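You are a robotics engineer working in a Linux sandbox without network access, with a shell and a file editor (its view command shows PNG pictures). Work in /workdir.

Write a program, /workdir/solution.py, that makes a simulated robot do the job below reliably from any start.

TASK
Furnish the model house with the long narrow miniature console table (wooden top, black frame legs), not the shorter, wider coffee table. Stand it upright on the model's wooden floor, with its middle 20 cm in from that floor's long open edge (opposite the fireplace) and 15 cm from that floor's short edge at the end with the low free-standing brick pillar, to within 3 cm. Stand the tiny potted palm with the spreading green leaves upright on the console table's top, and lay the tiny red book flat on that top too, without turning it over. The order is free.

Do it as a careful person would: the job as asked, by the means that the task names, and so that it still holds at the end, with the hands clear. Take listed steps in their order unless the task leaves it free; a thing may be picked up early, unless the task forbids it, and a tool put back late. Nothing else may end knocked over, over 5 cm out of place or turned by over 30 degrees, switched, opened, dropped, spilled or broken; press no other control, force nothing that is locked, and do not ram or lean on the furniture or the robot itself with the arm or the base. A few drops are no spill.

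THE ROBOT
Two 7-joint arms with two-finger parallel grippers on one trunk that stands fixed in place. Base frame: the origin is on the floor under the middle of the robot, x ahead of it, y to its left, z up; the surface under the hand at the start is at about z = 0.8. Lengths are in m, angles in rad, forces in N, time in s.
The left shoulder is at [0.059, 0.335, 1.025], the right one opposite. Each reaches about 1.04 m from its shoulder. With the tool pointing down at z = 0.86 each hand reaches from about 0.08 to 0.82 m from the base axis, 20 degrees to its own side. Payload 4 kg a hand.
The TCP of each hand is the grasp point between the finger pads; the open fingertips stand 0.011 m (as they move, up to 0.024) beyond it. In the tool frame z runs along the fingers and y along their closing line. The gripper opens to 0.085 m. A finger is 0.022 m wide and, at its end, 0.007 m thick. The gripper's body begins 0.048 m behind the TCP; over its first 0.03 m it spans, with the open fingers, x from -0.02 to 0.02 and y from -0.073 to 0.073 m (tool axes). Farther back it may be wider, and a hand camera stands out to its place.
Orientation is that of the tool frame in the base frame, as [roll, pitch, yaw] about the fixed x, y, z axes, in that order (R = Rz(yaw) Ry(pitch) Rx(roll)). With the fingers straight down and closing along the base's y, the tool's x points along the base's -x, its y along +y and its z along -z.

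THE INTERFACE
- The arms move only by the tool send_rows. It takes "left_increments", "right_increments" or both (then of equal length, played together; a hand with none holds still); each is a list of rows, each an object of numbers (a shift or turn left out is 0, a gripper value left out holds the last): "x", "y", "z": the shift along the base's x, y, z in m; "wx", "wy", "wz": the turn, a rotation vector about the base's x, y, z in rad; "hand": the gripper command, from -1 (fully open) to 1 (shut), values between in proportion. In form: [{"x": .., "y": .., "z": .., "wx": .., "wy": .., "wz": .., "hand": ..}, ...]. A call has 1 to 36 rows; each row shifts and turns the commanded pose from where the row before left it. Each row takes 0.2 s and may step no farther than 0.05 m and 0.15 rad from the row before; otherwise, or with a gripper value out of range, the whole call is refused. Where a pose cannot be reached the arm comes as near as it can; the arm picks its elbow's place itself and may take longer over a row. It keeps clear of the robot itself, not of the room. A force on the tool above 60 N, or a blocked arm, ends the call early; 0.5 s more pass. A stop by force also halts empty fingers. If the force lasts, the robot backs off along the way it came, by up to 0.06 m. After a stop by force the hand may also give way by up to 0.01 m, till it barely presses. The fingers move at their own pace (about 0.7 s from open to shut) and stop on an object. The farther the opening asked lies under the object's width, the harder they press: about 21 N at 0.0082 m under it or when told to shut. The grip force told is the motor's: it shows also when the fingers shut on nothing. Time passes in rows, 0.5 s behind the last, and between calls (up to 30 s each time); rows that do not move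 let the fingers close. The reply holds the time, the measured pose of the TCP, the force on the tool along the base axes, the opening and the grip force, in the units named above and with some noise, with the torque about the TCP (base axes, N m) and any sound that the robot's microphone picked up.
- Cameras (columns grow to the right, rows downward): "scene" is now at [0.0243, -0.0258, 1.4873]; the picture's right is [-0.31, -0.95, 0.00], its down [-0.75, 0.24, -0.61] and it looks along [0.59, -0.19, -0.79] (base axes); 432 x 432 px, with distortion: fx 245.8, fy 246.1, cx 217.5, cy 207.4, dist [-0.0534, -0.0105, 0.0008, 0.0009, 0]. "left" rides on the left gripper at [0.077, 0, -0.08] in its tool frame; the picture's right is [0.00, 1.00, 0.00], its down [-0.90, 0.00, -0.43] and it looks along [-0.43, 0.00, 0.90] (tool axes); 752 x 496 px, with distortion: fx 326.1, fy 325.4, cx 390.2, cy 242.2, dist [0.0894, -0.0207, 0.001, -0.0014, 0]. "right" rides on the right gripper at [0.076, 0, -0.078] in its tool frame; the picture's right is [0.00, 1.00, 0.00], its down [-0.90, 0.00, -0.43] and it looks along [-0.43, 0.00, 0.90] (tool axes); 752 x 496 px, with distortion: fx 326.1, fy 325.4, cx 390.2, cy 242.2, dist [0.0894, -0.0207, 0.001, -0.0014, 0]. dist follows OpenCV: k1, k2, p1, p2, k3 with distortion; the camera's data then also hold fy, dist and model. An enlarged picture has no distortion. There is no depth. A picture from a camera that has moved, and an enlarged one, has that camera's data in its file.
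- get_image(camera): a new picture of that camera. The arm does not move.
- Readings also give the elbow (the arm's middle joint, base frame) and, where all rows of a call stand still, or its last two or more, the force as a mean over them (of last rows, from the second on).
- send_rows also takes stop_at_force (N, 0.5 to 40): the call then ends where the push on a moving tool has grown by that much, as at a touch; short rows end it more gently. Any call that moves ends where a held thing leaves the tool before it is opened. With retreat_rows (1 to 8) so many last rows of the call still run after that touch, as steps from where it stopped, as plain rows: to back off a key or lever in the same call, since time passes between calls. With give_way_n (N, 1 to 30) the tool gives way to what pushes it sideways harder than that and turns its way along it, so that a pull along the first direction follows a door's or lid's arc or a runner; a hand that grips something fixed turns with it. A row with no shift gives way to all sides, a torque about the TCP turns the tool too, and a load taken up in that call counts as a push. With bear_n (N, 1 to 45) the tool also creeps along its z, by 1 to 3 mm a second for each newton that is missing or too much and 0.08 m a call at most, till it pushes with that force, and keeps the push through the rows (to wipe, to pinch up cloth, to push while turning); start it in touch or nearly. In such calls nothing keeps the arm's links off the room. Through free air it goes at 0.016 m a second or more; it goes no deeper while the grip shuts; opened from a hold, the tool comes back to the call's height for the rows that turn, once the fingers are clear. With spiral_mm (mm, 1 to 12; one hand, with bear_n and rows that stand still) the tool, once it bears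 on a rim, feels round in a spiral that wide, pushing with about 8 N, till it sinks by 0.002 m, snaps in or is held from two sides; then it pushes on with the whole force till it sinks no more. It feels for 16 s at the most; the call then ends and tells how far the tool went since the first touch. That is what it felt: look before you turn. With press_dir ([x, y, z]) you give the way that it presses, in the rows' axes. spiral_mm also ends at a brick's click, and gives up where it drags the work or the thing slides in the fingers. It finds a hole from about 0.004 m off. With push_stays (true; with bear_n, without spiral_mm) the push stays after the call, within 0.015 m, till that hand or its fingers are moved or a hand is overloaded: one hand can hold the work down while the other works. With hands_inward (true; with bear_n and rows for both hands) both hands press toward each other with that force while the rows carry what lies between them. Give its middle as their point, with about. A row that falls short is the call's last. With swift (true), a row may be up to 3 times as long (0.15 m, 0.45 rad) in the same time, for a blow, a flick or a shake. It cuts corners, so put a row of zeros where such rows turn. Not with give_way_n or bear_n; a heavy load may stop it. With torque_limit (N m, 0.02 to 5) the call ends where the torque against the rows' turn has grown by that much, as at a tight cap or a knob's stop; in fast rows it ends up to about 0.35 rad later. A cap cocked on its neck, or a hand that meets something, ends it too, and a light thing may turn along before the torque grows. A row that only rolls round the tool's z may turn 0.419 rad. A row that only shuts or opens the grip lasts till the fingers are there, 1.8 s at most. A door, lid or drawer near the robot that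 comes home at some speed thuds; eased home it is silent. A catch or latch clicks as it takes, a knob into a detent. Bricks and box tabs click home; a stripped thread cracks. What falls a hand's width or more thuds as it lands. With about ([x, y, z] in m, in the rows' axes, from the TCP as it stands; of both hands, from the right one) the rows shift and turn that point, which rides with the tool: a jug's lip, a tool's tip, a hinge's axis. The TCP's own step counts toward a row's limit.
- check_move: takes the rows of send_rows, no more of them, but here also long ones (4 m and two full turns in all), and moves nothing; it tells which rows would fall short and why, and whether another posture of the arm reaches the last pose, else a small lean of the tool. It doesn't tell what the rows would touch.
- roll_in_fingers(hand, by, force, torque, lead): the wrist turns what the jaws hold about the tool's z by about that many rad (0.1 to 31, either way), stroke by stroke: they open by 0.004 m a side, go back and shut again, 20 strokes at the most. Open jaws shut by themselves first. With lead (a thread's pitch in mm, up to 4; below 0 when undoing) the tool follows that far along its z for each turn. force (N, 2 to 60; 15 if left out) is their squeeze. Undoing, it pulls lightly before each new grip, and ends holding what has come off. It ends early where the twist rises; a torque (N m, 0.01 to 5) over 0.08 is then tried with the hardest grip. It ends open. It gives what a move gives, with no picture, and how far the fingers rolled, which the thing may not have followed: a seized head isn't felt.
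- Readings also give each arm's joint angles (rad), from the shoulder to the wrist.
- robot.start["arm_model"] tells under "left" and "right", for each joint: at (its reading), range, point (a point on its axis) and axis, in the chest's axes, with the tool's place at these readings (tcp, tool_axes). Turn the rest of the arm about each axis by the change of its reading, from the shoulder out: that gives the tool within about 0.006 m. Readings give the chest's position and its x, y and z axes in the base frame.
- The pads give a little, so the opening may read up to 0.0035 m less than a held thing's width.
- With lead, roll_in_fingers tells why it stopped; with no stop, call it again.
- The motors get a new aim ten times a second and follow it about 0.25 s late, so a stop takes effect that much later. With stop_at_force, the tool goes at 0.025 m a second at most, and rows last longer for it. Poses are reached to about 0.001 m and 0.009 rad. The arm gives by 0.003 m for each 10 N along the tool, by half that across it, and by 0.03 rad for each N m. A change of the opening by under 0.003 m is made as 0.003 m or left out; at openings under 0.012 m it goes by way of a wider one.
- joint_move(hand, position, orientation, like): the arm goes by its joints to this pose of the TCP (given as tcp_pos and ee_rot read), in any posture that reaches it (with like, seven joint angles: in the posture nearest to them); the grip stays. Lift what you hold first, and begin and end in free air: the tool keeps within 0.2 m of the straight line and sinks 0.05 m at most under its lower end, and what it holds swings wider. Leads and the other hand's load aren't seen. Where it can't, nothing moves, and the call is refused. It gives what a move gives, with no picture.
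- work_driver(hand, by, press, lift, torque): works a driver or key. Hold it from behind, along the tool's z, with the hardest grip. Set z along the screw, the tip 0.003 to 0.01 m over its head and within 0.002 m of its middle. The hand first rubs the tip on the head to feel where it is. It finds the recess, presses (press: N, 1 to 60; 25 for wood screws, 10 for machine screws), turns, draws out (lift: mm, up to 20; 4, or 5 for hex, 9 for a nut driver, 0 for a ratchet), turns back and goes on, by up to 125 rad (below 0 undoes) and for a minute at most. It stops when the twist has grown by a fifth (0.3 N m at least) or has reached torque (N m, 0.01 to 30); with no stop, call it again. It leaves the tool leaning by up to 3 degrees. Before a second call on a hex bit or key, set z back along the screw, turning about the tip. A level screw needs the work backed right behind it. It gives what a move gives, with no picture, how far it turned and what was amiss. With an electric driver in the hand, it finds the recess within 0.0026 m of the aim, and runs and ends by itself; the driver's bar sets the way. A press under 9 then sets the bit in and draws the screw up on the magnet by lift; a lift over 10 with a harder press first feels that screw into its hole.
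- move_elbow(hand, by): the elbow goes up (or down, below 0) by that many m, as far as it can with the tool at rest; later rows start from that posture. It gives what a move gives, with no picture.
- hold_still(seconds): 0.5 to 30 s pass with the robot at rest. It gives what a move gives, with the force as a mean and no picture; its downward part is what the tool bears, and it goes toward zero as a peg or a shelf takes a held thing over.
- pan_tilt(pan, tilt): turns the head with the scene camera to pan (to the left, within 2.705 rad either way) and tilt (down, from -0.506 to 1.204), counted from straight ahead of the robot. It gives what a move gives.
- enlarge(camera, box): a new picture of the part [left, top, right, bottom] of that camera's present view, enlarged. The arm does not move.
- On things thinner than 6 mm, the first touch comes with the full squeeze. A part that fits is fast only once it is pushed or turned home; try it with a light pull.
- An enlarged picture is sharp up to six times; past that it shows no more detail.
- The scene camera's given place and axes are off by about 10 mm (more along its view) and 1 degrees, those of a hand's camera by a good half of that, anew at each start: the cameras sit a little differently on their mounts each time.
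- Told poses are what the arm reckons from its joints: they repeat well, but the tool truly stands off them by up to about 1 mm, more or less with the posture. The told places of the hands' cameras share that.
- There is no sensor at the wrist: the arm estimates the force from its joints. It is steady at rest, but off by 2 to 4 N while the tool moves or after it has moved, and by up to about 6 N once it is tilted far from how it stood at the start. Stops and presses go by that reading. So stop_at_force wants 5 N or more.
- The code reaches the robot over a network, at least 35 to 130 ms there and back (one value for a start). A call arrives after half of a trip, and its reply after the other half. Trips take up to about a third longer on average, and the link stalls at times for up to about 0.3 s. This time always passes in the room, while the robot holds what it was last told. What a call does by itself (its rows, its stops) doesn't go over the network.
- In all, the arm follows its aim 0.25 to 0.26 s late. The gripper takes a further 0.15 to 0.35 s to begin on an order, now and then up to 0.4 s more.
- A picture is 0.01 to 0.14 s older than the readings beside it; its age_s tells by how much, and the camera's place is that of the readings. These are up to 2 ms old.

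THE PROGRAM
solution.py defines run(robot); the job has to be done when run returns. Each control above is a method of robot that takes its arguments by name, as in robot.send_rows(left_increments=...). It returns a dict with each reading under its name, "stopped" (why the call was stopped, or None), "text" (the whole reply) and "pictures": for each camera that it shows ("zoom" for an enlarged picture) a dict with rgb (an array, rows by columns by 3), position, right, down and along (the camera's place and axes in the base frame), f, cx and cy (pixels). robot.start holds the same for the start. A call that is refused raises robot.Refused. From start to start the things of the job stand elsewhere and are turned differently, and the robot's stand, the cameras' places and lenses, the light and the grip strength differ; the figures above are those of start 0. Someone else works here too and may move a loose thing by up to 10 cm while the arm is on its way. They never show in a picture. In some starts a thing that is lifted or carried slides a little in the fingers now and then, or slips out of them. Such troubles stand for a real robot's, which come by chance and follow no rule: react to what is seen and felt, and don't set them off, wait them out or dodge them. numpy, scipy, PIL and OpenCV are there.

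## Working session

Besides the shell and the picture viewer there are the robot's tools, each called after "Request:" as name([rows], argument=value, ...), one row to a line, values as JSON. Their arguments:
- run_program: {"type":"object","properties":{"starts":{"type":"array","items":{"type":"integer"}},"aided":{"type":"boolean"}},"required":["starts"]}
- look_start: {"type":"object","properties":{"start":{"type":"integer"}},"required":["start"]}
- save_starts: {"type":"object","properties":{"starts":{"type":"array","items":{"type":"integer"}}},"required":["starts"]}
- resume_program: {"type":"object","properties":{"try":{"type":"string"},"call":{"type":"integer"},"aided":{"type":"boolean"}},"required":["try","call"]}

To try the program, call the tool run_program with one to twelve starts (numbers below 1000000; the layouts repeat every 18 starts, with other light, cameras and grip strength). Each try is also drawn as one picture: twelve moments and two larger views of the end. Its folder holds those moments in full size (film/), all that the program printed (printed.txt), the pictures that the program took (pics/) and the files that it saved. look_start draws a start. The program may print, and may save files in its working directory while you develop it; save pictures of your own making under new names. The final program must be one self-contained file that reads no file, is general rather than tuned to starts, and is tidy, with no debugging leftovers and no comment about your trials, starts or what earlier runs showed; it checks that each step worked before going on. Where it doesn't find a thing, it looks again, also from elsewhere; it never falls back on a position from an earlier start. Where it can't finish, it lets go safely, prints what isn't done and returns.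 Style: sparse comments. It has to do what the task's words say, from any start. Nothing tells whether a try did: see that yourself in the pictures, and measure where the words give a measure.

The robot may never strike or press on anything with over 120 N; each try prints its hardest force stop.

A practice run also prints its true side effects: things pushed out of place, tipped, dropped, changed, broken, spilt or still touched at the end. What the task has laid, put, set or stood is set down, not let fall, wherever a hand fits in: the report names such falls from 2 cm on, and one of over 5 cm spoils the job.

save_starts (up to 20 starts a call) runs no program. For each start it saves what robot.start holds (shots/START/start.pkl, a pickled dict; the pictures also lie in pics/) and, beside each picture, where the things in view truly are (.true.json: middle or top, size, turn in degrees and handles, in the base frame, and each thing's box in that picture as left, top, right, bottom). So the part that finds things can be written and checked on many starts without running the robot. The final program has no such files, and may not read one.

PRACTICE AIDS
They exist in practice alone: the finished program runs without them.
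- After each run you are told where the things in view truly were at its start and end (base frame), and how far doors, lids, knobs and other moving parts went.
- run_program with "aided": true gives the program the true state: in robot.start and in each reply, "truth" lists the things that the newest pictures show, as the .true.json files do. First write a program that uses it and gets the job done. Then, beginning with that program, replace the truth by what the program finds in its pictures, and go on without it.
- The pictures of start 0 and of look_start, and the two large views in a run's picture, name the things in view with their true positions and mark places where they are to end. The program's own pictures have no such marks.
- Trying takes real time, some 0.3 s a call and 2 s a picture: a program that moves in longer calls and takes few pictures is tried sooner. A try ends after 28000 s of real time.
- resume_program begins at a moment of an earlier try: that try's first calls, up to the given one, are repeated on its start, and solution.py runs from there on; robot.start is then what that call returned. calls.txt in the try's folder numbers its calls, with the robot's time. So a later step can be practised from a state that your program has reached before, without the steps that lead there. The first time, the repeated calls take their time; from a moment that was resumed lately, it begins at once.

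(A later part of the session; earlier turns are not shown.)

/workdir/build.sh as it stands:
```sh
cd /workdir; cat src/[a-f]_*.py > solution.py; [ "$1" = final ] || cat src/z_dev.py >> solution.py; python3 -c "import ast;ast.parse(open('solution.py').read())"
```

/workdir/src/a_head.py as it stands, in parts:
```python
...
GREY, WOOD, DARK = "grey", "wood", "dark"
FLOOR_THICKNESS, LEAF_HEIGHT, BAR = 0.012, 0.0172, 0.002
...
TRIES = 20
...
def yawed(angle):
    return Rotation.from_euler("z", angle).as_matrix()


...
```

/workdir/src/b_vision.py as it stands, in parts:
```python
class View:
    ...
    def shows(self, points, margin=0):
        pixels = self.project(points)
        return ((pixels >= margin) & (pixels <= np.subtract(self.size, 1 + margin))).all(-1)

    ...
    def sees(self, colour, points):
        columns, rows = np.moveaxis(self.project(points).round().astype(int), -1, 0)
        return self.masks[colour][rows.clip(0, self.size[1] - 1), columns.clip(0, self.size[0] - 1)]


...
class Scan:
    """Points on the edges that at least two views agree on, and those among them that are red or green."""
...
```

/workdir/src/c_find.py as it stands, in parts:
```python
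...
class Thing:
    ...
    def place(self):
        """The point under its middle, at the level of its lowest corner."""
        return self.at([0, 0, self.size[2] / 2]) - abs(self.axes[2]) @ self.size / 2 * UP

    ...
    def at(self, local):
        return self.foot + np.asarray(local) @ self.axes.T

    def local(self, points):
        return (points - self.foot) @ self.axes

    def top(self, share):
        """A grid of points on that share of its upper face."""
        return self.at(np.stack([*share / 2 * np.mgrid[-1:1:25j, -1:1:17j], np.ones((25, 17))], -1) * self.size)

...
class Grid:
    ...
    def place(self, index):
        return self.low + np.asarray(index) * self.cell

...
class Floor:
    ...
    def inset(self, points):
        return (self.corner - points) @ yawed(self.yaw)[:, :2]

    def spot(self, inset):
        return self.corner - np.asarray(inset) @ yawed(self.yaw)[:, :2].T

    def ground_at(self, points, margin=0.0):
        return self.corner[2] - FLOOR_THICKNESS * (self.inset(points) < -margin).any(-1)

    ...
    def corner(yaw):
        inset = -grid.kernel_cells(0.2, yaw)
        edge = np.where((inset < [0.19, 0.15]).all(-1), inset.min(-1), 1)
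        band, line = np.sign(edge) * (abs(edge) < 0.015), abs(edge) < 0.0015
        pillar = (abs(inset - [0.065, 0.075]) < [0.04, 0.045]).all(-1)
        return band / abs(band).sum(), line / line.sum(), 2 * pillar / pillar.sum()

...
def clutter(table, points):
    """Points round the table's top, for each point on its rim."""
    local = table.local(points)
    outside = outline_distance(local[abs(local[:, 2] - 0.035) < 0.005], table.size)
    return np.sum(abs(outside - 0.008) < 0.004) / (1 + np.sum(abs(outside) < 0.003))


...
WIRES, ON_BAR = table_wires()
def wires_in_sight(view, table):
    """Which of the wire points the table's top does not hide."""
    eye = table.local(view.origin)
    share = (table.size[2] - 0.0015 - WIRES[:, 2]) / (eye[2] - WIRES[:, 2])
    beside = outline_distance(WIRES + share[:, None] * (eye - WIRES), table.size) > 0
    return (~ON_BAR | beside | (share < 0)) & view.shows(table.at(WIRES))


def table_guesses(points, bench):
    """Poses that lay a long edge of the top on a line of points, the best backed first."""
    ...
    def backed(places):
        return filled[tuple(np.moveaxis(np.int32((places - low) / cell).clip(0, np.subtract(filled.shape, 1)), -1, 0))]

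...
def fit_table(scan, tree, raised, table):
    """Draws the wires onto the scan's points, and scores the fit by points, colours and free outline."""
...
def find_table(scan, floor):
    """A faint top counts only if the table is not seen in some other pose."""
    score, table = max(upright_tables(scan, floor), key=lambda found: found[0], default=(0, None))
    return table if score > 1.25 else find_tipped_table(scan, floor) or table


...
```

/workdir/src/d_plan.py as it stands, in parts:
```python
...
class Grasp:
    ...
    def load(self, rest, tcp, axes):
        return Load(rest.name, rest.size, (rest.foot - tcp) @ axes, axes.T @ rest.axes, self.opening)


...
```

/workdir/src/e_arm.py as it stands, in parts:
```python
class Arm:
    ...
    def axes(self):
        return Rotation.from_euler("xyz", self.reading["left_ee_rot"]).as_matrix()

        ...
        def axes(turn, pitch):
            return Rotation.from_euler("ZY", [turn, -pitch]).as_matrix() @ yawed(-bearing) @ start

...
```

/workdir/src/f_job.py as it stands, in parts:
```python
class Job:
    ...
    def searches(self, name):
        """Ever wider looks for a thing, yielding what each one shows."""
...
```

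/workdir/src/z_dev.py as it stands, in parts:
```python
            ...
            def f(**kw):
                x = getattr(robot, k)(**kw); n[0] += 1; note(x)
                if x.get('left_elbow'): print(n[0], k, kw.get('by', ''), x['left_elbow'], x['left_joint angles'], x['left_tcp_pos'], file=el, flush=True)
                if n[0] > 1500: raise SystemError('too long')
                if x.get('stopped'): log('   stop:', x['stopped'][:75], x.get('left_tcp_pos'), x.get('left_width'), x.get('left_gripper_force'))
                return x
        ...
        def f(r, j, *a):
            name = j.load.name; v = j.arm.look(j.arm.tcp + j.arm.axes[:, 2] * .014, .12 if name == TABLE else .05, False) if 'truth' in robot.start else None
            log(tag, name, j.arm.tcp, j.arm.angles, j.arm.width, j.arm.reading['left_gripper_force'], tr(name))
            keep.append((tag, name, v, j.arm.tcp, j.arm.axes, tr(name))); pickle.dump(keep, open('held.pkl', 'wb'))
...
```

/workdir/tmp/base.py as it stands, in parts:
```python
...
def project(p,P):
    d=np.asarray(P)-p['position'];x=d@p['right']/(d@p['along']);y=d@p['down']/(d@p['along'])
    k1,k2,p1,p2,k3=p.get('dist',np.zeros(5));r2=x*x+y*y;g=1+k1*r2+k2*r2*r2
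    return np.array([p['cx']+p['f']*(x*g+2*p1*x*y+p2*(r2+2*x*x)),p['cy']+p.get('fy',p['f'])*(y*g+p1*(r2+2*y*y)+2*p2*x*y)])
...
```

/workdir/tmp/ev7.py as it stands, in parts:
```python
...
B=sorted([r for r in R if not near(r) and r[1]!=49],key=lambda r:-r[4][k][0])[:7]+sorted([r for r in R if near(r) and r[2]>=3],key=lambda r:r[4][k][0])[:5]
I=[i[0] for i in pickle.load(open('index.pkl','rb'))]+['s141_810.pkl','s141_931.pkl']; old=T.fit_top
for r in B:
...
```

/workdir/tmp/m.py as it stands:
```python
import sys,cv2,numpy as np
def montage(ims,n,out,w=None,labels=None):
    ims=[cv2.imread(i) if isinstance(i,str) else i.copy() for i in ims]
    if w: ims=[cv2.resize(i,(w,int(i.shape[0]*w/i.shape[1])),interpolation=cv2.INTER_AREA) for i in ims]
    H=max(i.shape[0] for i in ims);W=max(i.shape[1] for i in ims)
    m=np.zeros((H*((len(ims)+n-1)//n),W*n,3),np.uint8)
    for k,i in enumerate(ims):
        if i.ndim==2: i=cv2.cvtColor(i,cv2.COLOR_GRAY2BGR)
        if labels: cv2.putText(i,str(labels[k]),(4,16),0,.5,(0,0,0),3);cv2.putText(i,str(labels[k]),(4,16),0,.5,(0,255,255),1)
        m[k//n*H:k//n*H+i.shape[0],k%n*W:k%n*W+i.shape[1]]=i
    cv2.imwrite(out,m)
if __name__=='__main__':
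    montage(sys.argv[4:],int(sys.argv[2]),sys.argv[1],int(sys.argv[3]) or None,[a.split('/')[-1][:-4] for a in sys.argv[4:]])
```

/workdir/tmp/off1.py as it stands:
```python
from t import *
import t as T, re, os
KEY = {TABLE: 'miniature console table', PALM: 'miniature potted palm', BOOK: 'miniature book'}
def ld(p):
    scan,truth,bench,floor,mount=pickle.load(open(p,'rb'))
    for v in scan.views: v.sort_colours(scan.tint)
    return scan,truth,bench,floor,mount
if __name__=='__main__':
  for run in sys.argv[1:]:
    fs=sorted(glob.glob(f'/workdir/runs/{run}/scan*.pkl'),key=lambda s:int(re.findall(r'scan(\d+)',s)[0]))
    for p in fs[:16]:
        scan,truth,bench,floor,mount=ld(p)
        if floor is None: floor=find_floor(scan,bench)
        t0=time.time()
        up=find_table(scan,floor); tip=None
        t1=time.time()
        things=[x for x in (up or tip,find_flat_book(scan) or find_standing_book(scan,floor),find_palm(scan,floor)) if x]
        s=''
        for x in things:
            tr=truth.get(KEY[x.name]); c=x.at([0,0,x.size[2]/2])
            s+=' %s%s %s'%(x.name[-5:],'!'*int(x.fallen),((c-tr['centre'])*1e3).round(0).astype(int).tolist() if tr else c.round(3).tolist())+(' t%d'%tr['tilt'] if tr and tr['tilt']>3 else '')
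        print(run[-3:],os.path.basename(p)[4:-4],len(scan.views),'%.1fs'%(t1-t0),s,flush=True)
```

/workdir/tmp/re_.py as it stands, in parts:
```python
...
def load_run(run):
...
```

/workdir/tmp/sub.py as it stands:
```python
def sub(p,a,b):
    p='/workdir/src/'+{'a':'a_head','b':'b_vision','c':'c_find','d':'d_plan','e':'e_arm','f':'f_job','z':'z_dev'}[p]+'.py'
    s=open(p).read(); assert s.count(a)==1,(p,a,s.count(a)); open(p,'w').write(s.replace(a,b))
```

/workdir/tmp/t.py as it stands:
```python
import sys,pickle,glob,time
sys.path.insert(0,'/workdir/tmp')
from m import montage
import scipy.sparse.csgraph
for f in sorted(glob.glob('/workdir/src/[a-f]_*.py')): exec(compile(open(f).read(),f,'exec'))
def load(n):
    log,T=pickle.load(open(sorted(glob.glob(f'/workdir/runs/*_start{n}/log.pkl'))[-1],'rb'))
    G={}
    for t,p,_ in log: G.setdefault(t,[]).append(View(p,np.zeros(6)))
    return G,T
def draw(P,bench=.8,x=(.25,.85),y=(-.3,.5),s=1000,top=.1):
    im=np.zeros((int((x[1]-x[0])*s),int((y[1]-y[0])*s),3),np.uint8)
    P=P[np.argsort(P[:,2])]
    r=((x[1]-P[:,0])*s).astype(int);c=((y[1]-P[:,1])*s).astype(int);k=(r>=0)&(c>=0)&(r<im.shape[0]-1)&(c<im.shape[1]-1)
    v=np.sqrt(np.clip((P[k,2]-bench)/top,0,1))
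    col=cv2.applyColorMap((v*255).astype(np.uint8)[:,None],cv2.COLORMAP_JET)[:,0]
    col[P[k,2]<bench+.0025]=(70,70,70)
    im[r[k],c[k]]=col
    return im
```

View /workdir/tmp/b.png

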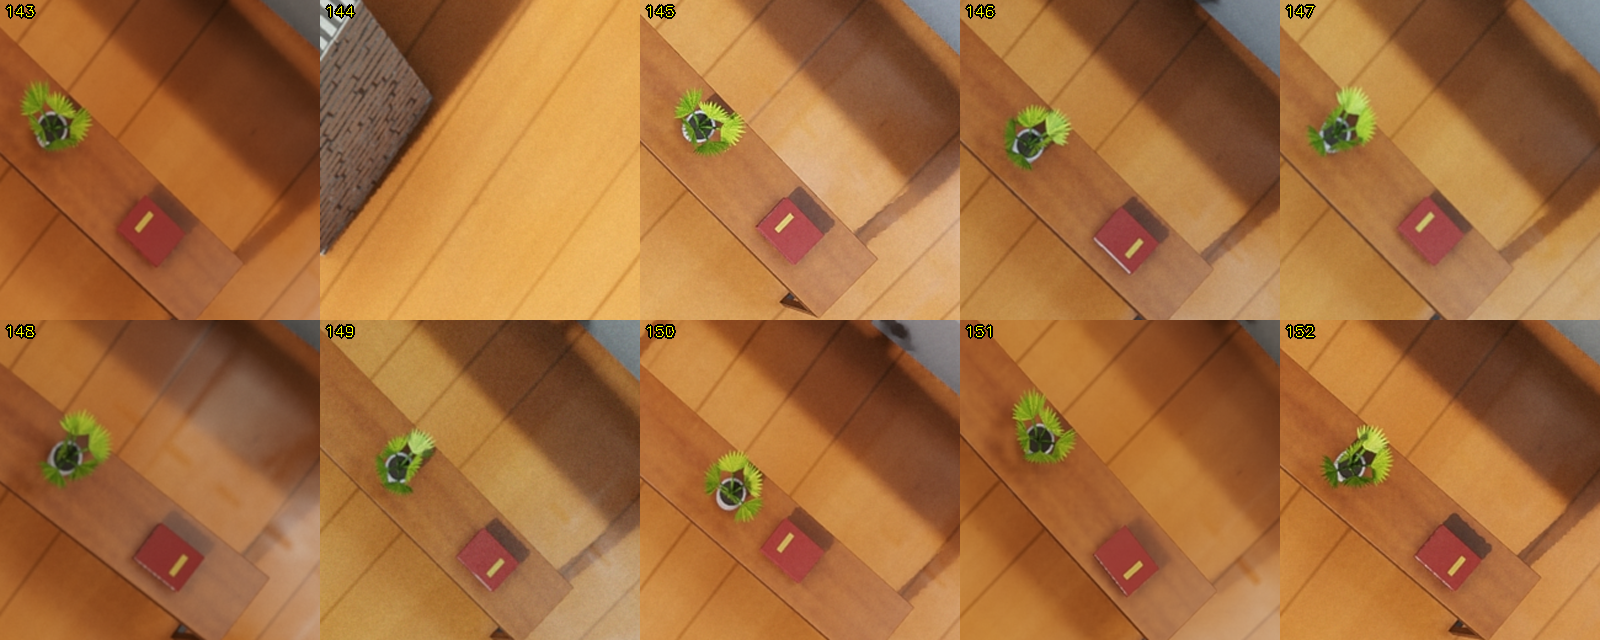

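View /workdir/tmp/a.png

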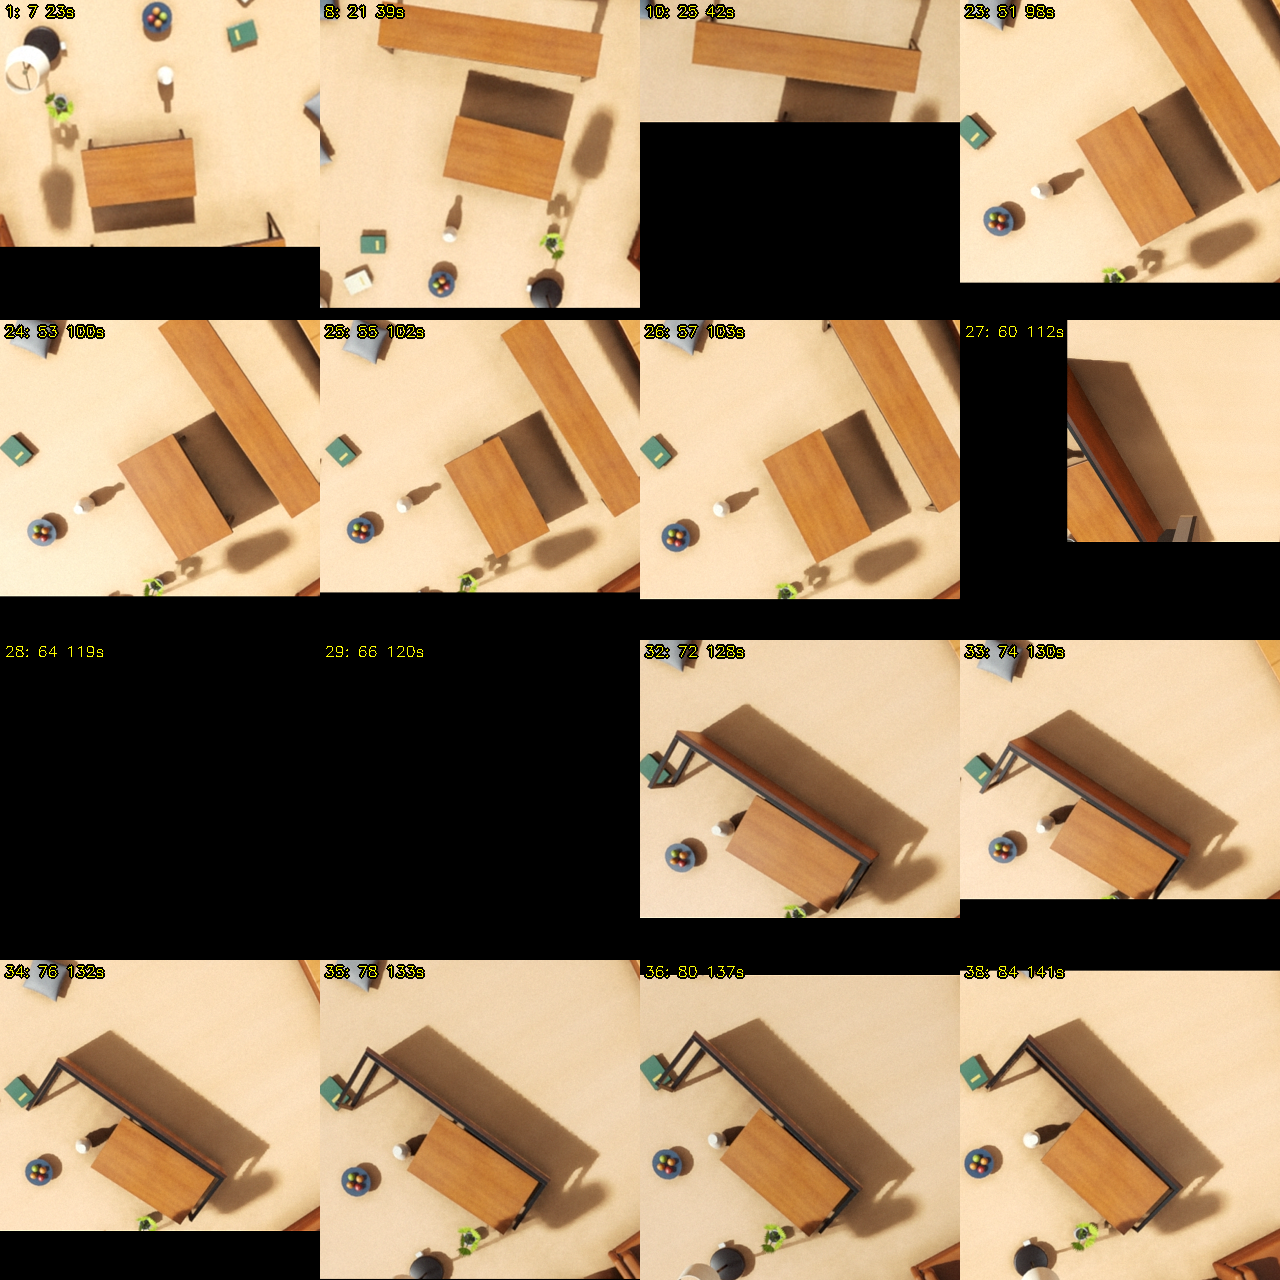

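```bash
cd /workdir/tmp && cat > l144b.py <<'E'
from re_ import *
job,calls,view,Z=load_run('031_start144')
for ks in (range(32,36),range(36,40),range(40,59)):
    scan=Scan([view(k) for k in ks],job.bench,job.tint); floor=job.floor
    if len(ks)==4: pickle.dump((scan,{},job.bench,floor,job.arm.mount),open(f's144_{ks[0]}.pkl','wb'))
    bench = floor.corner[2] - FLOOR_THICKNESS
    rise = scan.points[:, 2] - floor.ground_at(scan.points, 0.002)
    raised = scan.points[(rise > 0.003) & (rise < 0.075)]
    tree = spatial.cKDTree(scan.points)
    G=table_guesses(raised,bench); fits=[fit_table(scan,tree,raised,g) for g in G]
    print(len(raised),len(G))
    for s,t in sorted(fits,key=lambda f:-f[0])[:5]:
        views = [view_ for view_ in scan.views if view_.shows(t.at(WIRES)).mean() > 0.8]
        if not views: continue
        sight = np.array([wires_in_sight(v, t) for v in views]); seen=sight.mean(0)>.6; backed=seen&(tree.query(t.at(WIRES))[0]<.002)
        bars = sight[:, ON_BAR]
        pb = np.mean(bars & ~np.array([v.sees(DARK, t.at(WIRES[ON_BAR])) for v in views])) * bars.mean()
        pt = np.mean([~v.sees(DARK, t.top(0.7)) & ~v.sees(WOOD, t.top(0.7)) for v in views])
        print(round(s,2),t.at([0,0,.0185]).round(3),t.axes[:,2].round(2),'back %.2f pb %.2f pt %.2f cl %.2f'%(backed.sum()/seen.sum(),pb,pt,clutter(t,raised)))
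E
python l144b.py
```

```text
5044 60
0.76 [0.604 0.093 0.813] [ 0.41 -0.91  0.07] back 0.78 pb 0.02 pt 0.00 cl 0.00
0.74 [0.604 0.093 0.814] [ 0.42 -0.91  0.04] back 0.76 pb 0.02 pt 0.00 cl 0.00
0.74 [0.604 0.093 0.814] [ 0.42 -0.91  0.04] back 0.76 pb 0.02 pt 0.00 cl 0.00
0.74 [0.604 0.093 0.814] [ 0.42 -0.91  0.04] back 0.75 pb 0.02 pt 0.00 cl 0.00
0.74 [0.604 0.093 0.814] [ 0.42 -0.91  0.04] back 0.76 pb 0.02 pt 0.00 cl 0.00
12603 60
0.36 [0.603 0.093 0.814] [ 0.42 -0.91  0.02] back 0.49 pb 0.14 pt 0.00 cl 0.00
0.33 [0.603 0.095 0.813] [ 0.4  -0.92  0.03] back 0.50 pb 0.16 pt 0.00 cl 0.00
0.33 [0.603 0.094 0.814] [ 0.42 -0.91 -0.  ] back 0.49 pb 0.16 pt 0.00 cl 0.00
0.3 [0.604 0.094 0.815] [ 0.43 -0.9  -0.02] back 0.47 pb 0.18 pt 0.00 cl 0.00
0.27 [0.604 0.096 0.814] [ 0.4  -0.91 -0.03] back 0.49 pb 0.22 pt 0.00 cl 0.00
45178 60
0.69 [0.602 0.095 0.813] [ 0.39 -0.92 -0.01] back 0.78 pb 0.10 pt 0.00 cl 0.00
0.69 [0.602 0.094 0.813] [ 0.4  -0.92 -0.01] back 0.77 pb 0.09 pt 0.00 cl 0.00
0.68 [0.602 0.094 0.813] [ 0.4  -0.92 -0.02] back 0.77 pb 0.10 pt 0.00 cl 0.00
0.68 [0.602 0.094 0.813] [ 0.4  -0.92 -0.  ] back 0.77 pb 0.10 pt 0.00 cl 0.00
0.65 [0.604 0.095 0.814] [ 0.39 -0.92 -0.07] back 0.75 pb 0.12 pt 0.00 cl 0.00
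```

```bash
cd /workdir/tmp && cat > l144c.py <<'E'
from off1 import *
from m import montage
s0,_,bench,floor,_=ld('s144_32.pkl'); t=find_table(s0,floor)
ims=[]
for f in ('s144_32.pkl','s144_36.pkl'):
    scan=ld(f)[0]; L=t.local(scan.points); L=L[(abs(L[:,0])<.07)&(abs(L[:,1])<.03)&(abs(L[:,2]-.018)<.025)]
    sight=np.array([wires_in_sight(v,t) for v in scan.views]).mean(0)>.6
    for a,b in ((0,2),(0,1),(2,1)):
        im=np.full((260,560,3),255,np.uint8)
        for p in L: cv2.circle(im,(int(280+p[a]*3800),int(130-(p[b]-.018*(b==2))*3800)),0,(0,0,0),-1)
        for p,s in zip(WIRES,sight): cv2.circle(im,(int(280+p[a]*3800),int(130-(p[b]-.018*(b==2))*3800)),2,(0,0,255) if s else (255,160,0),1)
        ims.append(im)
    print([t.local(v.origin).round(3) for v in scan.views])
for v in scan.views[:3]:
    u,w=v.project(t.at([0,0,.018])); f=v.K[0,0]*.09/np.linalg.norm(v.origin-t.foot); d=v.project(t.at([.01,0,.018]))-[u,w]
    M=cv2.getRotationMatrix2D((float(u),float(w)),float(np.degrees(np.arctan2(d[1],d[0]))),280/f); M[:,2]+=[280-u,130-w]
    ims.append(cv2.warpAffine(v.rgb[...,::-1].copy(),M,(560,260),flags=cv2.INTER_CUBIC))
montage(ims,3,'a.png')
E
python l144c.py
```

```text
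[array([-0.087,  0.33 ,  0.147]), array([-0.014,  0.328,  0.178]), array([0.023, 0.332, 0.097]), array([-0.05 ,  0.336,  0.065])]
[array([-0.051,  0.336,  0.067]), array([0.025, 0.334, 0.089]), array([0.05 , 0.339, 0.004]), array([-0.026,  0.341, -0.019])]
```

View /workdir/tmp/a.png

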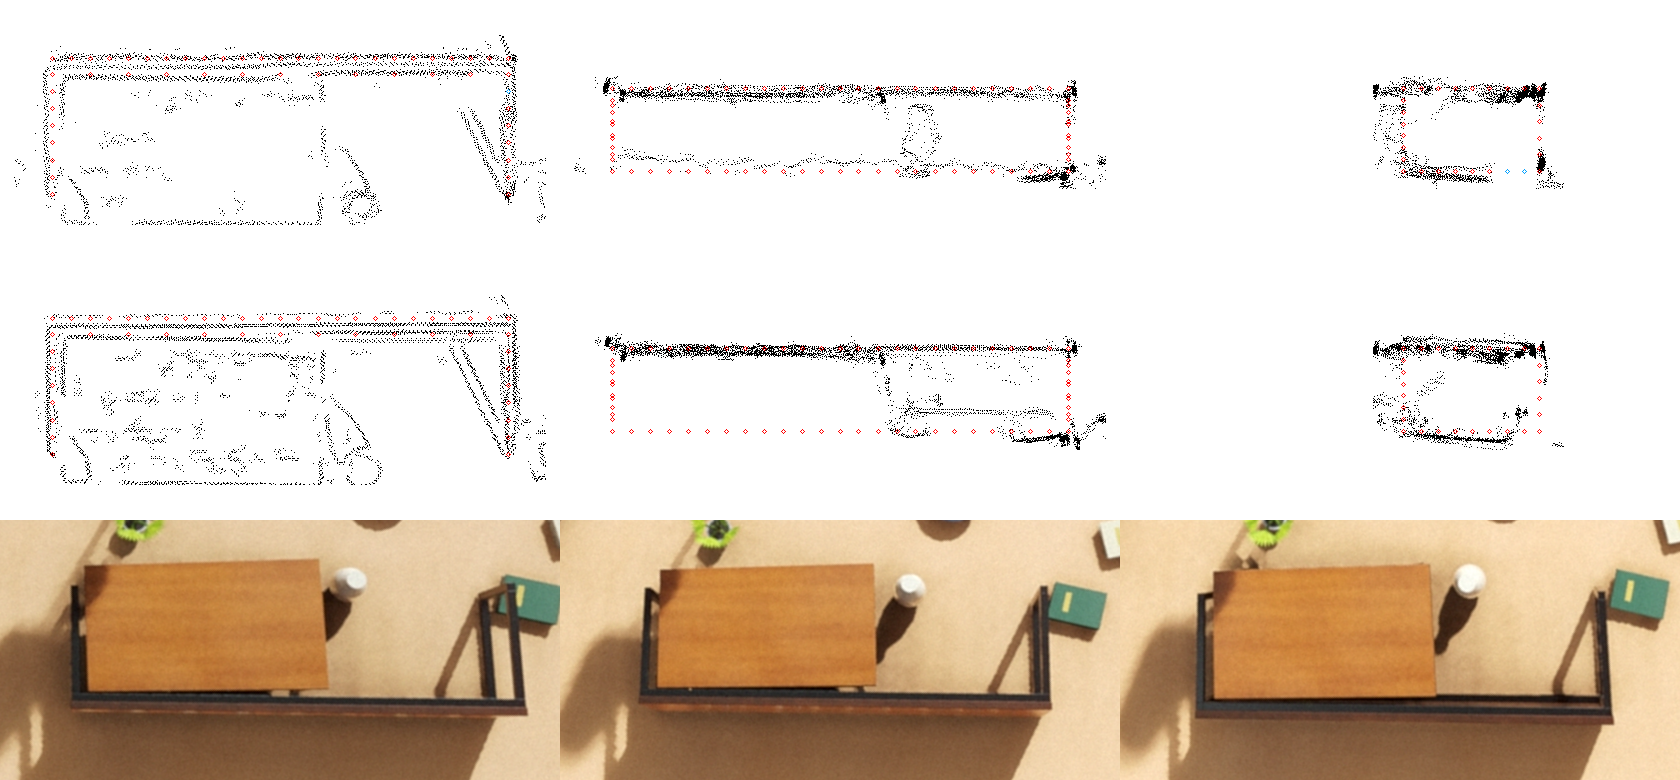

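```bash
cd /workdir/tmp && cat > w1.py <<'E'
from off1 import *
part=int(sys.argv[1]); out=[]
I=pickle.load(open('index.pkl','rb'))
I=[r for k,r in enumerate(I) if r[1]['tilt']>20 or k%3==0]+[(f,{'centre':[.604,.093,.812],'tilt':90},4,4,0) for f in ('s144_32.pkl','s144_36.pkl')]
for p,tr,seen_,nv,_ in I[part::2]:
    scan,truth,bench,floor,mount=ld(p)
    rise = scan.points[:, 2] - floor.ground_at(scan.points, 0.002)
    raised = scan.points[(rise > 0.003) & (rise < 0.075)]
    if len(raised)<100: continue
    tree = spatial.cKDTree(scan.points); rows=[]
    for g in table_guesses(raised,bench):
        s,t=fit_table(scan,tree,raised,g)
        if s==0 or not -0.005 < t.place[2] - bench < 0.04: continue
        views = [v for v in scan.views if v.shows(g.at(WIRES)).mean() > 0.8]
        sight = np.array([wires_in_sight(v, t) for v in views]); seen=sight.mean(0)>.6; backed=seen&(tree.query(t.at(WIRES))[0]<.002)
        pale=(sight & ~np.array([v.sees(DARK, t.at(WIRES)) for v in views])).mean(0)
        pt = np.mean([~v.sees(DARK, t.top(0.7)) & ~v.sees(WOOD, t.top(0.7)) for v in views])
        rows.append((s,np.linalg.norm(t.at([0,0,.0185])-tr['centre']),seen,backed,pale,sight.mean(0),pt,clutter(t,raised),t.at(WIRES)[:,2]-t.place[2],t.place))
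    out.append((p[-21:-4].replace('/scan',':')[-7:],round(tr['tilt']),seen_,rows))
pickle.dump(out,open(f'w{part}.pkl','wb'))
E
(OMP_NUM_THREADS=1 python w1.py 0 & OMP_NUM_THREADS=1 python w1.py 1; wait) 2>&1 | tail -5
cat > w2.py <<'E'
from off1 import *
R=pickle.load(open('w0.pkl','rb'))+pickle.load(open('w1.pkl','rb')); print(len(R))
for low in (1,.6,.4,.25):
    G=[];B=[]
    for tag,tilt,sn,rows in R:
        sc=[]
        for s,e,seen,backed,pale,sight,pt,cl,z,pl in rows:
            w=np.where(z>.018,1,low)
            sc.append((w[backed].sum()/w[seen].sum()-np.average(pale[ON_BAR],weights=w[ON_BAR])*sight[ON_BAR].mean()-pt-cl,e))
        g=max([s for s,e in sc if e<.005],default=0); b=max([s for s,e in sc if e>=.005],default=0)
        if sn>=3 and tilt>20: G.append((round(g,2),tag,tilt))
        if b>g: B.append((round(b,2),tag,sn,round(max(sc)[1]*1e3)))
    print(low,'true',[(float(a),*b) for a,*b in sorted(G)[:9]]); print('   false',[(float(a),*b) for a,*b in sorted(B)[::-1][:9]])
E
python w2.py
```

```text
255
1 true [(0.0, '100:154', 90), (0.0, '110:132', 180), (0.36, 's144_36', 90), (0.42, '123:086', 180), (0.55, '123:240', 90), (0.56, '108:184', 90), (0.56, '123:309', 90), (0.57, '123:189', 90), (0.57, '123:282', 90)]
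   false [(0.37, '130:140', 3, 20), (0.37, '123:181', 0, 225), (0.37, '109:208', 2, 7), (0.34, '102:049', 0, 307), (0.3, '121:168', 4, 96), (0.29, '128:236', 4, 97), (0.25, '128:049', 0, 303), (0.24, '121:049', 0, 303), (0.19, '129:265', 0, 249)]
0.6 true [(0.0, '100:154', 90), (0.0, '110:132', 180), (0.42, '123:086', 180), (0.47, 's144_36', 90), (0.61, '110:086', 180), (0.61, '123:161', 180), (0.62, '122:314', 180), (0.63, '108:089', 180), (0.63, '123:309', 90)]
   false [(0.39, '109:208', 2, 7), (0.38, '130:140', 3, 20), (0.38, '123:181', 0, 225), (0.34, '102:049', 0, 307), (0.31, '121:168', 4, 96), (0.3, '128:236', 4, 97), (0.29, '128:049', 0, 303), (0.28, '129:265', 0, 249), (0.28, '111:182', 0, 247)]
0.4 true [(0.0, '100:154', 90), (0.0, '110:132', 180), (0.43, '123:086', 180), (0.55, 's144_36', 90), (0.59, '123:153', 180), (0.6, '123:161', 180), (0.61, '122:314', 180), (0.63, '110:086', 180), (0.63, '122:322', 180)]
   false [(0.4, '109:208', 2, 7), (0.38, '130:140', 3, 20), (0.38, '123:181', 0, 225), (0.34, '129:265', 0, 249), (0.34, '102:049', 0, 307), (0.33, '111:182', 0, 248), (0.32, '128:236', 4, 97), (0.31, '128:049', 0, 303), (0.31, '121:168', 4, 96)]
0.25 true [(0.0, '100:154', 90), (0.0, '110:132', 180), (0.44, '123:086', 180), (0.53, '123:153', 180), (0.6, '122:314', 180), (0.6, '123:161', 180), (0.62, '122:322', 180), (0.62, '123:132', 180), (0.64, '108:081', 180)]
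   false [(0.41, '129:265', 0, 249), (0.4, '109:208', 2, 7), (0.39, '123:181', 0, 225), (0.39, '111:182', 0, 248), (0.38, '130:140', 3, 20), (0.35, '102:049', 0, 307), (0.33, '128:049', 0, 303), (0.32, '128:236', 4, 97), (0.31, '121:168', 4, 96)]
```

```bash
cd /workdir/tmp && python - <<'E'
from sub import sub
sub('c','''    bars = sight[:, ON_BAR]
    pale_bars = np.mean(bars & ~np.array([view.sees(DARK, table.at(WIRES[ON_BAR])) for view in views])) * bars.mean()
''','''    # Low wires count for less, since things that stand near often hide them.
    weights = np.where(table.at(WIRES)[:, 2] > table.place[2] + 0.018, 1, 0.4)
    pale = np.mean(sight & ~np.array([view.sees(DARK, table.at(WIRES)) for view in views]), 0)
    pale_bars = np.average(pale, weights=weights * ON_BAR) * sight[:, ON_BAR].mean()
''')
sub('c','''    return backed.sum() / seen.sum() - pale_bars''','''    return np.average(backed, weights=weights * seen) - pale_bars''')
sub('f','''    def scan(self, point, span=0.32, twist=0.0):''','''    def scan(self, point, span=0.32, twist=0.0, aside=0.0):''')
sub('f','''        inset = self.floor.inset(point)
        over = self.floor.spot(np.minimum(inset, [0.23, 0.2])) if (inset > 0.12).all() else point
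''','''        inset = self.floor.inset(point + aside)
        over = self.floor.spot(np.minimum(inset, [0.23, 0.2]) if (inset > 0.12).all() else inset)
''')
sub('f','''        searches = self.searches(name)
        for _ in range(4):
            point = self.last_seen.get(name)
            thing = None if point is None else self.scan(point).get(name)
''','''        searches, aside = self.searches(name), 0.0
        for attempt in range(5):
            point = self.last_seen.get(name)
            thing = None if point is None else self.scan(point, aside=aside).get(name)
''')
sub('f','''                self.tries_left[name] -= TRIES // 2
                break
''','''                self.tries_left[name] -= TRIES // 2
                break
            overlooked = point is not None and np.linalg.norm(self.last_seen[name] - point) < 0.03
            aside = 0.055 * overlooked * yawed(2.4 * attempt + self.setbacks)[:, 0]
''')
E
cd .. && sh build.sh && sed -n '58,64p' runs/031_start144/calls.txt
```

```text
58 108.3 s send_rows
59 112.6 s send_rows
60 112.7 s enlarge
61 114.7 s send_rows
62 116.2 s send_rows
63 119.0 s send_rows
64 119.2 s enlarge
```

Request:
resume_program(try="031_start144", call=63, aided=true)

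```text
start 144: the program ran to its end; ended at 715 s after 337 calls; force stops 1, the hardest at 60 N; side effects: none; picture: runs/032_start144/film.png
truly, at the start (base frame, m): miniature console table middle [0.61, 0.0, 0.818], turned 92.0 degrees; model right room floor top [0.485, -0.15, 0.812], turned 90.0 degrees; miniature potted palm middle [0.549, 0.114, 0.811], turned -29.0 degrees; miniature console top top [0.61, 0.0, 0.837], turned 92.0 degrees; miniature book middle [0.461, 0.152, 0.802], turned -50.0 degrees; miniature floor lamp middle [0.545, 0.15, 0.841], turned 90.0 degrees; miniature box tree middle [0.353, -0.313, 0.928], turned 90.0 degrees; soft dusting brush middle [0.575, 0.246, 0.805], turned 179.0 degrees; resin armchair print middle [0.465, 0.311, 0.822], turned -180.0 degrees; floor veneer strip middle [0.43, 0.207, 0.801], turned -178.0 degrees; floor veneer strip middle [0.43, 0.175, 0.801], turned -180.0 degrees; miniature armchair middle [0.47, 0.095, 0.818], turned 170.0 degrees; miniature fruit bowl middle [0.615, 0.155, 0.804], turned 90.0 degrees; keep box lid middle [0.294, 0.2, 0.858], turned to -0.0 degrees (shut 0.0, open 105.0); miniature vase middle [0.615, 0.12, 0.808], turned 90.0 degrees; steel drip tray middle [0.465, 0.346, 0.806], turned 90.0 degrees
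truly, at the end (base frame, m): miniature console table middle [0.497, -0.199, 0.831], turned 89.0 degrees; model right room floor top [0.485, -0.15, 0.812], turned 90.0 degrees; miniature potted palm middle [0.502, -0.199, 0.86], turned 32.0 degrees; miniature console top top [0.497, -0.199, 0.849], turned 89.0 degrees; miniature book middle [0.462, -0.198, 0.851], turned -91.0 degrees; miniature box tree middle [0.353, -0.313, 0.928], turned 90.0 degrees; miniature armchair middle [0.475, 0.015, 0.818], turned -175.0 degrees; miniature rug middle [0.326, 0.038, 0.801], its own corners [[0.396, -0.016, 0.801], [0.396, 0.082, 0.801], [0.258, 0.09, 0.801], [0.257, -0.008, 0.801]], 100% lying open; miniature armchair middle [0.47, 0.095, 0.818], turned 170.0 degrees; miniature log middle [0.363, -0.32, 0.844], turned 90.0 degrees; miniature grey sofa middle [0.507, -0.305, 0.832], turned 94.0 degrees; miniature log middle [0.362, -0.328, 0.847], turned 90.0 degrees; miniature log middle [0.361, -0.315, 0.834], turned 90.0 degrees; miniature log middle [0.361, -0.335, 0.844], turned 90.0 degrees; miniature log middle [0.364, -0.327, 0.834], turned 90.0 degrees; miniature log middle [0.363, -0.334, 0.835], turned 90.0 degrees
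truly, parts that move: keep box lid turns from 0 (shut) to 105 (open) degrees: -0 at the start, -0 to -0 on the way, -0 at the end; curing box door turns from 0 (shut) to 115 (open) degrees: 0 at the start, 0 to 0 on the way, 0 at the end; miniature lamp switch slides from 0 (shut) to 4 (open) mm: 0 at the start, 0 to 0 on the way, 0 at the end
Setback: the fingers missed the red book
Setback: the hand did not get there: stopped in row 1 (left hand): the held thing left the tool; the commanded pose is now the measured one
Setback: the fingers missed the red book
Setback: the fingers missed the red book
Done.
```

```bash
cd /workdir && cut -c1-230 runs/032_start144/dev.txt | grep -v undone | head -64
```

```text
#38 scan 19 ('table!', [0.6021, 0.095, 0.8002], 23, 95, ([0.604, 0.093, 0.812], -66.0, 90)) (' book', [0.4607, 0.1523, 0.8006], 41, 0, ([0.461, 0.152, 0.802], -50.0, 0)) (' palm', [0.5484, 0.1144, 0.801], 140, 0, ([0.549, 0.114, 0
#38 survey 0.8022 [0.4978, -0.1982, 0.8142] [-2.2976, -2.7334, 0.9981, -15.099, 6.8531, -0.8115]
#46 scan 4
#54 scan 4 ('table!', [0.6032, 0.0927, 0.8008], 24, 88, ([0.604, 0.093, 0.812], -66.0, 90)) (' palm', [0.5491, 0.1154, 0.8002], 115, 0, ([0.549, 0.114, 0.811], -29.0, 0))
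#54 grasp console table [0.6535, 0.1276, 0.8315] [-1.1452, 0.0282, -0.0081] 0.002 0.017 left 1 rate 13.9
#57 offset 0.0
#60 picked console table [0.6537, 0.1282, 0.8313] [-1.141, 0.031, -0.0016] 0.0024 35.0 ([0.604, 0.092, 0.812], 15.0, 90)
#60 place [0.5388, -0.1439, 0.8142] 4.06
#60 way 31 len 0.28 z [39, 39, 20, 31, 31, 31, 31, 31, 31, 31, 29]
#63 carried console table [0.4845, -0.1156, 0.857] [0.922, 0.002, 0.0036] 0.0024 36.2 ([0.539, -0.144, 0.837], 45.0, 92)
#64    stop: stopped in row 17 (left hand): the force on the tool changed by as much as  [0.4845, -0.1161, 0.8444] 0.0024 35.4
#64 touch True off 0.1
#76 scan 4 ('table!', [0.5387, -0.1442, 0.8142], -37, 91, ([0.539, -0.145, 0.824], 173.0, 90))
#84 scan 4 ('table!', [0.5394, -0.1434, 0.8127], -37, 86, ([0.539, -0.145, 0.824], 173.0, 90))
#84 grasp console table [0.4957, -0.1018, 0.8513] [-2.2134, 0.8336, -0.0054] 0.002 0.017 left 0 rate 11.8
#91 offset 0.0
#94 picked console table [0.4958, -0.1016, 0.8516] [-2.217, 0.831, -0.0016] 0.0024 35.7 ([0.539, -0.145, 0.824], 92.0, 90)
#94 place [0.4591, -0.1225, 0.8142] 1.44
#94 way 52 len 0.41 z [41, 42, 46, 59, 59, 60, 60, 60, 60, 60, 60, 60, 60, 30, 30, 32, 40, 32]
#108 carried console table [0.5216, -0.1068, 0.8557] [1.44, -0.656, 0.0004] 0.0024 35.9 ([0.458, -0.126, 0.846], 83.0, 5)
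#109    stop: stopped in row 20 (left hand): the force on the tool changed by as much as  [0.5227, -0.1068, 0.8418] 0.0024 35.8
#109 touch True off 0.4
#127 scan 4 ('table', [0.4594, -0.1218, 0.813], 172, 0, ([0.458, -0.123, 0.831], 81.0, 0))
#135 scan 4 ('table', [0.4582, -0.1221, 0.8135], 172, 0, ([0.458, -0.123, 0.831], 81.0, 0))
#135 grasp console table [0.4582, -0.1221, 0.8585] [-0.1396, -0.0, 0.0] 0.023 0.033 left 0 rate 14.0
#138 offset -0.0009999999999999974
#141 picked console table [0.4586, -0.1227, 0.8585] [-0.143, -0.0, -0.0006] 0.0241 23.6 ([0.458, -0.123, 0.831], 82.0, 0)
#141 place [0.4978, -0.1982, 0.8142] 3.12
#141 way 10 len 0.09 z [31, 32, 32, 31]
#143 carried console table [0.498, -0.1974, 0.873] [-0.019, -0.004, -0.0004] 0.0241 23.5 ([0.497, -0.198, 0.846], 89.0, 0)
#144    stop: stopped in row 19 (left hand): the force on the tool changed by as much as  [0.4981, -0.1982, 0.8583] 0.0234 23.5
#144 touch True off -0.7
#156 scan 4 ('table', [0.4975, -0.198, 0.813], 179, 0, ([0.497, -0.199, 0.831], 89.0, 0))
#164 scan 4 (' book', [0.4606, 0.1526, 0.8002], 40, 0, ([0.461, 0.152, 0.802], -50.0, 0)) (' palm', [0.5485, 0.1145, 0.8012], 138, 0, ([0.549, 0.114, 0.811], -29.0, 0))
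#164 grasp red book [0.4586, 0.1549, 0.8242] [-0.8647, -0.0, 0.0] 0.016 0.026 left 0 rate 10.3
#167 offset 0.00011981506711779371
#169    stop: stopped in row 8 (left hand): the force on the tool changed by as much as w [0.4592, 0.1543, 0.8255] 0.0255 0.0
#169 touch True off 1.3
#172 SETBACK in take the fingers missed the red book
#184 scan 4 ('table', [0.4967, -0.198, 0.8131], -1, 0, ([0.497, -0.199, 0.831], 89.0, 0))
#192 scan 4 (' book', [0.474, 0.1468, 0.7998], 41, 0, ([0.474, 0.147, 0.802], -50.0, 0)) (' palm', [0.5485, 0.1145, 0.8005], 140, 0, ([0.549, 0.114, 0.811], -29.0, 0))
#192 grasp red book [0.4783, 0.1506, 0.8248] [-2.4259, 0.1, 0.0] 0.012 0.022 left 0 rate 6.7
#196 offset -0.0004617673919883641
#198    stop: stopped in row 7 (left hand): the force on the tool changed by as much as w [0.4785, 0.1507, 0.8263] 0.0224 0.4
#198 touch True off 1.5
#201    stop: stopped in row 1 (left hand): the held thing left the tool; the commanded p [0.4797, 0.1499, 0.828] 0.0109 1.2
#201 SETBACK in take the hand did not get there: stopped in row 1 (left hand): the held thing left the tool; the commanded pose is now the measured one
#213 scan 4 ('table', [0.4966, -0.1978, 0.8128], -1, 0, ([0.497, -0.199, 0.831], 89.0, 0))
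#222 scan 4 (' book', [0.4704, 0.1497, 0.8], 43, 0, ([0.471, 0.15, 0.802], -48.0, 0)) (' palm', [0.5483, 0.1144, 0.8003], 140, 0, ([0.549, 0.114, 0.811], -29.0, 0))
#222 grasp red book [0.4747, 0.1537, 0.8249] [-2.397, 0.1, 0.0] 0.012 0.018 left 0 rate 8.0
#226 offset -0.00038938601268307424
#228    stop: stopped in row 7 (left hand): the force on the tool changed by as much as w [0.4745, 0.1538, 0.8266] 0.0178 0.2
#228 touch True off 1.7
#230    stop: stopped in row 1 (left hand): the held thing left the tool; the commanded p [0.4746, 0.1545, 0.8281] 0.0063 0.2
#231 SETBACK in take the fingers missed the red book
#243 scan 4 ('table', [0.4972, -0.198, 0.8133], -1, 0, ([0.497, -0.199, 0.831], 89.0, 0))
#251 scan 4 (' book', [0.4735, 0.146, 0.8003], 36, 0, ([0.474, 0.146, 0.802], -54.0, 0)) (' palm', [0.5482, 0.1139, 0.8016], 146, 0, ([0.549, 0.114, 0.811], -29.0, 0))
#251 grasp red book [0.4699, 0.1509, 0.8243] [-0.938, -0.0, 0.0] 0.016 0.026 left 0 rate 3.2
#254 offset 0.0003770817692425612
#256    stop: stopped in row 8 (left hand): the force on the tool changed by as much as w [0.4705, 0.1505, 0.8254] 0.0255 0.0
#256 touch True off 1.1
#258    stop: stopped in row 1 (left hand): the force on the tool passed its limit at 60  [0.4702, 0.1514, 0.8282] 0.0123 0.0
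#259 SETBACK in take the fingers missed the red book
#271 scan 4 ('table', [0.4967, -0.1981, 0.813], -1, 0, ([0.497, -0.199, 0.831], 89.0, 0))
```

```bash
cd /workdir && sh build.sh final && awk 'length>120{print FILENAME": "FNR}' solution.py; cp solution.py tmp/final_v3.py
```

```text
(no output)
```

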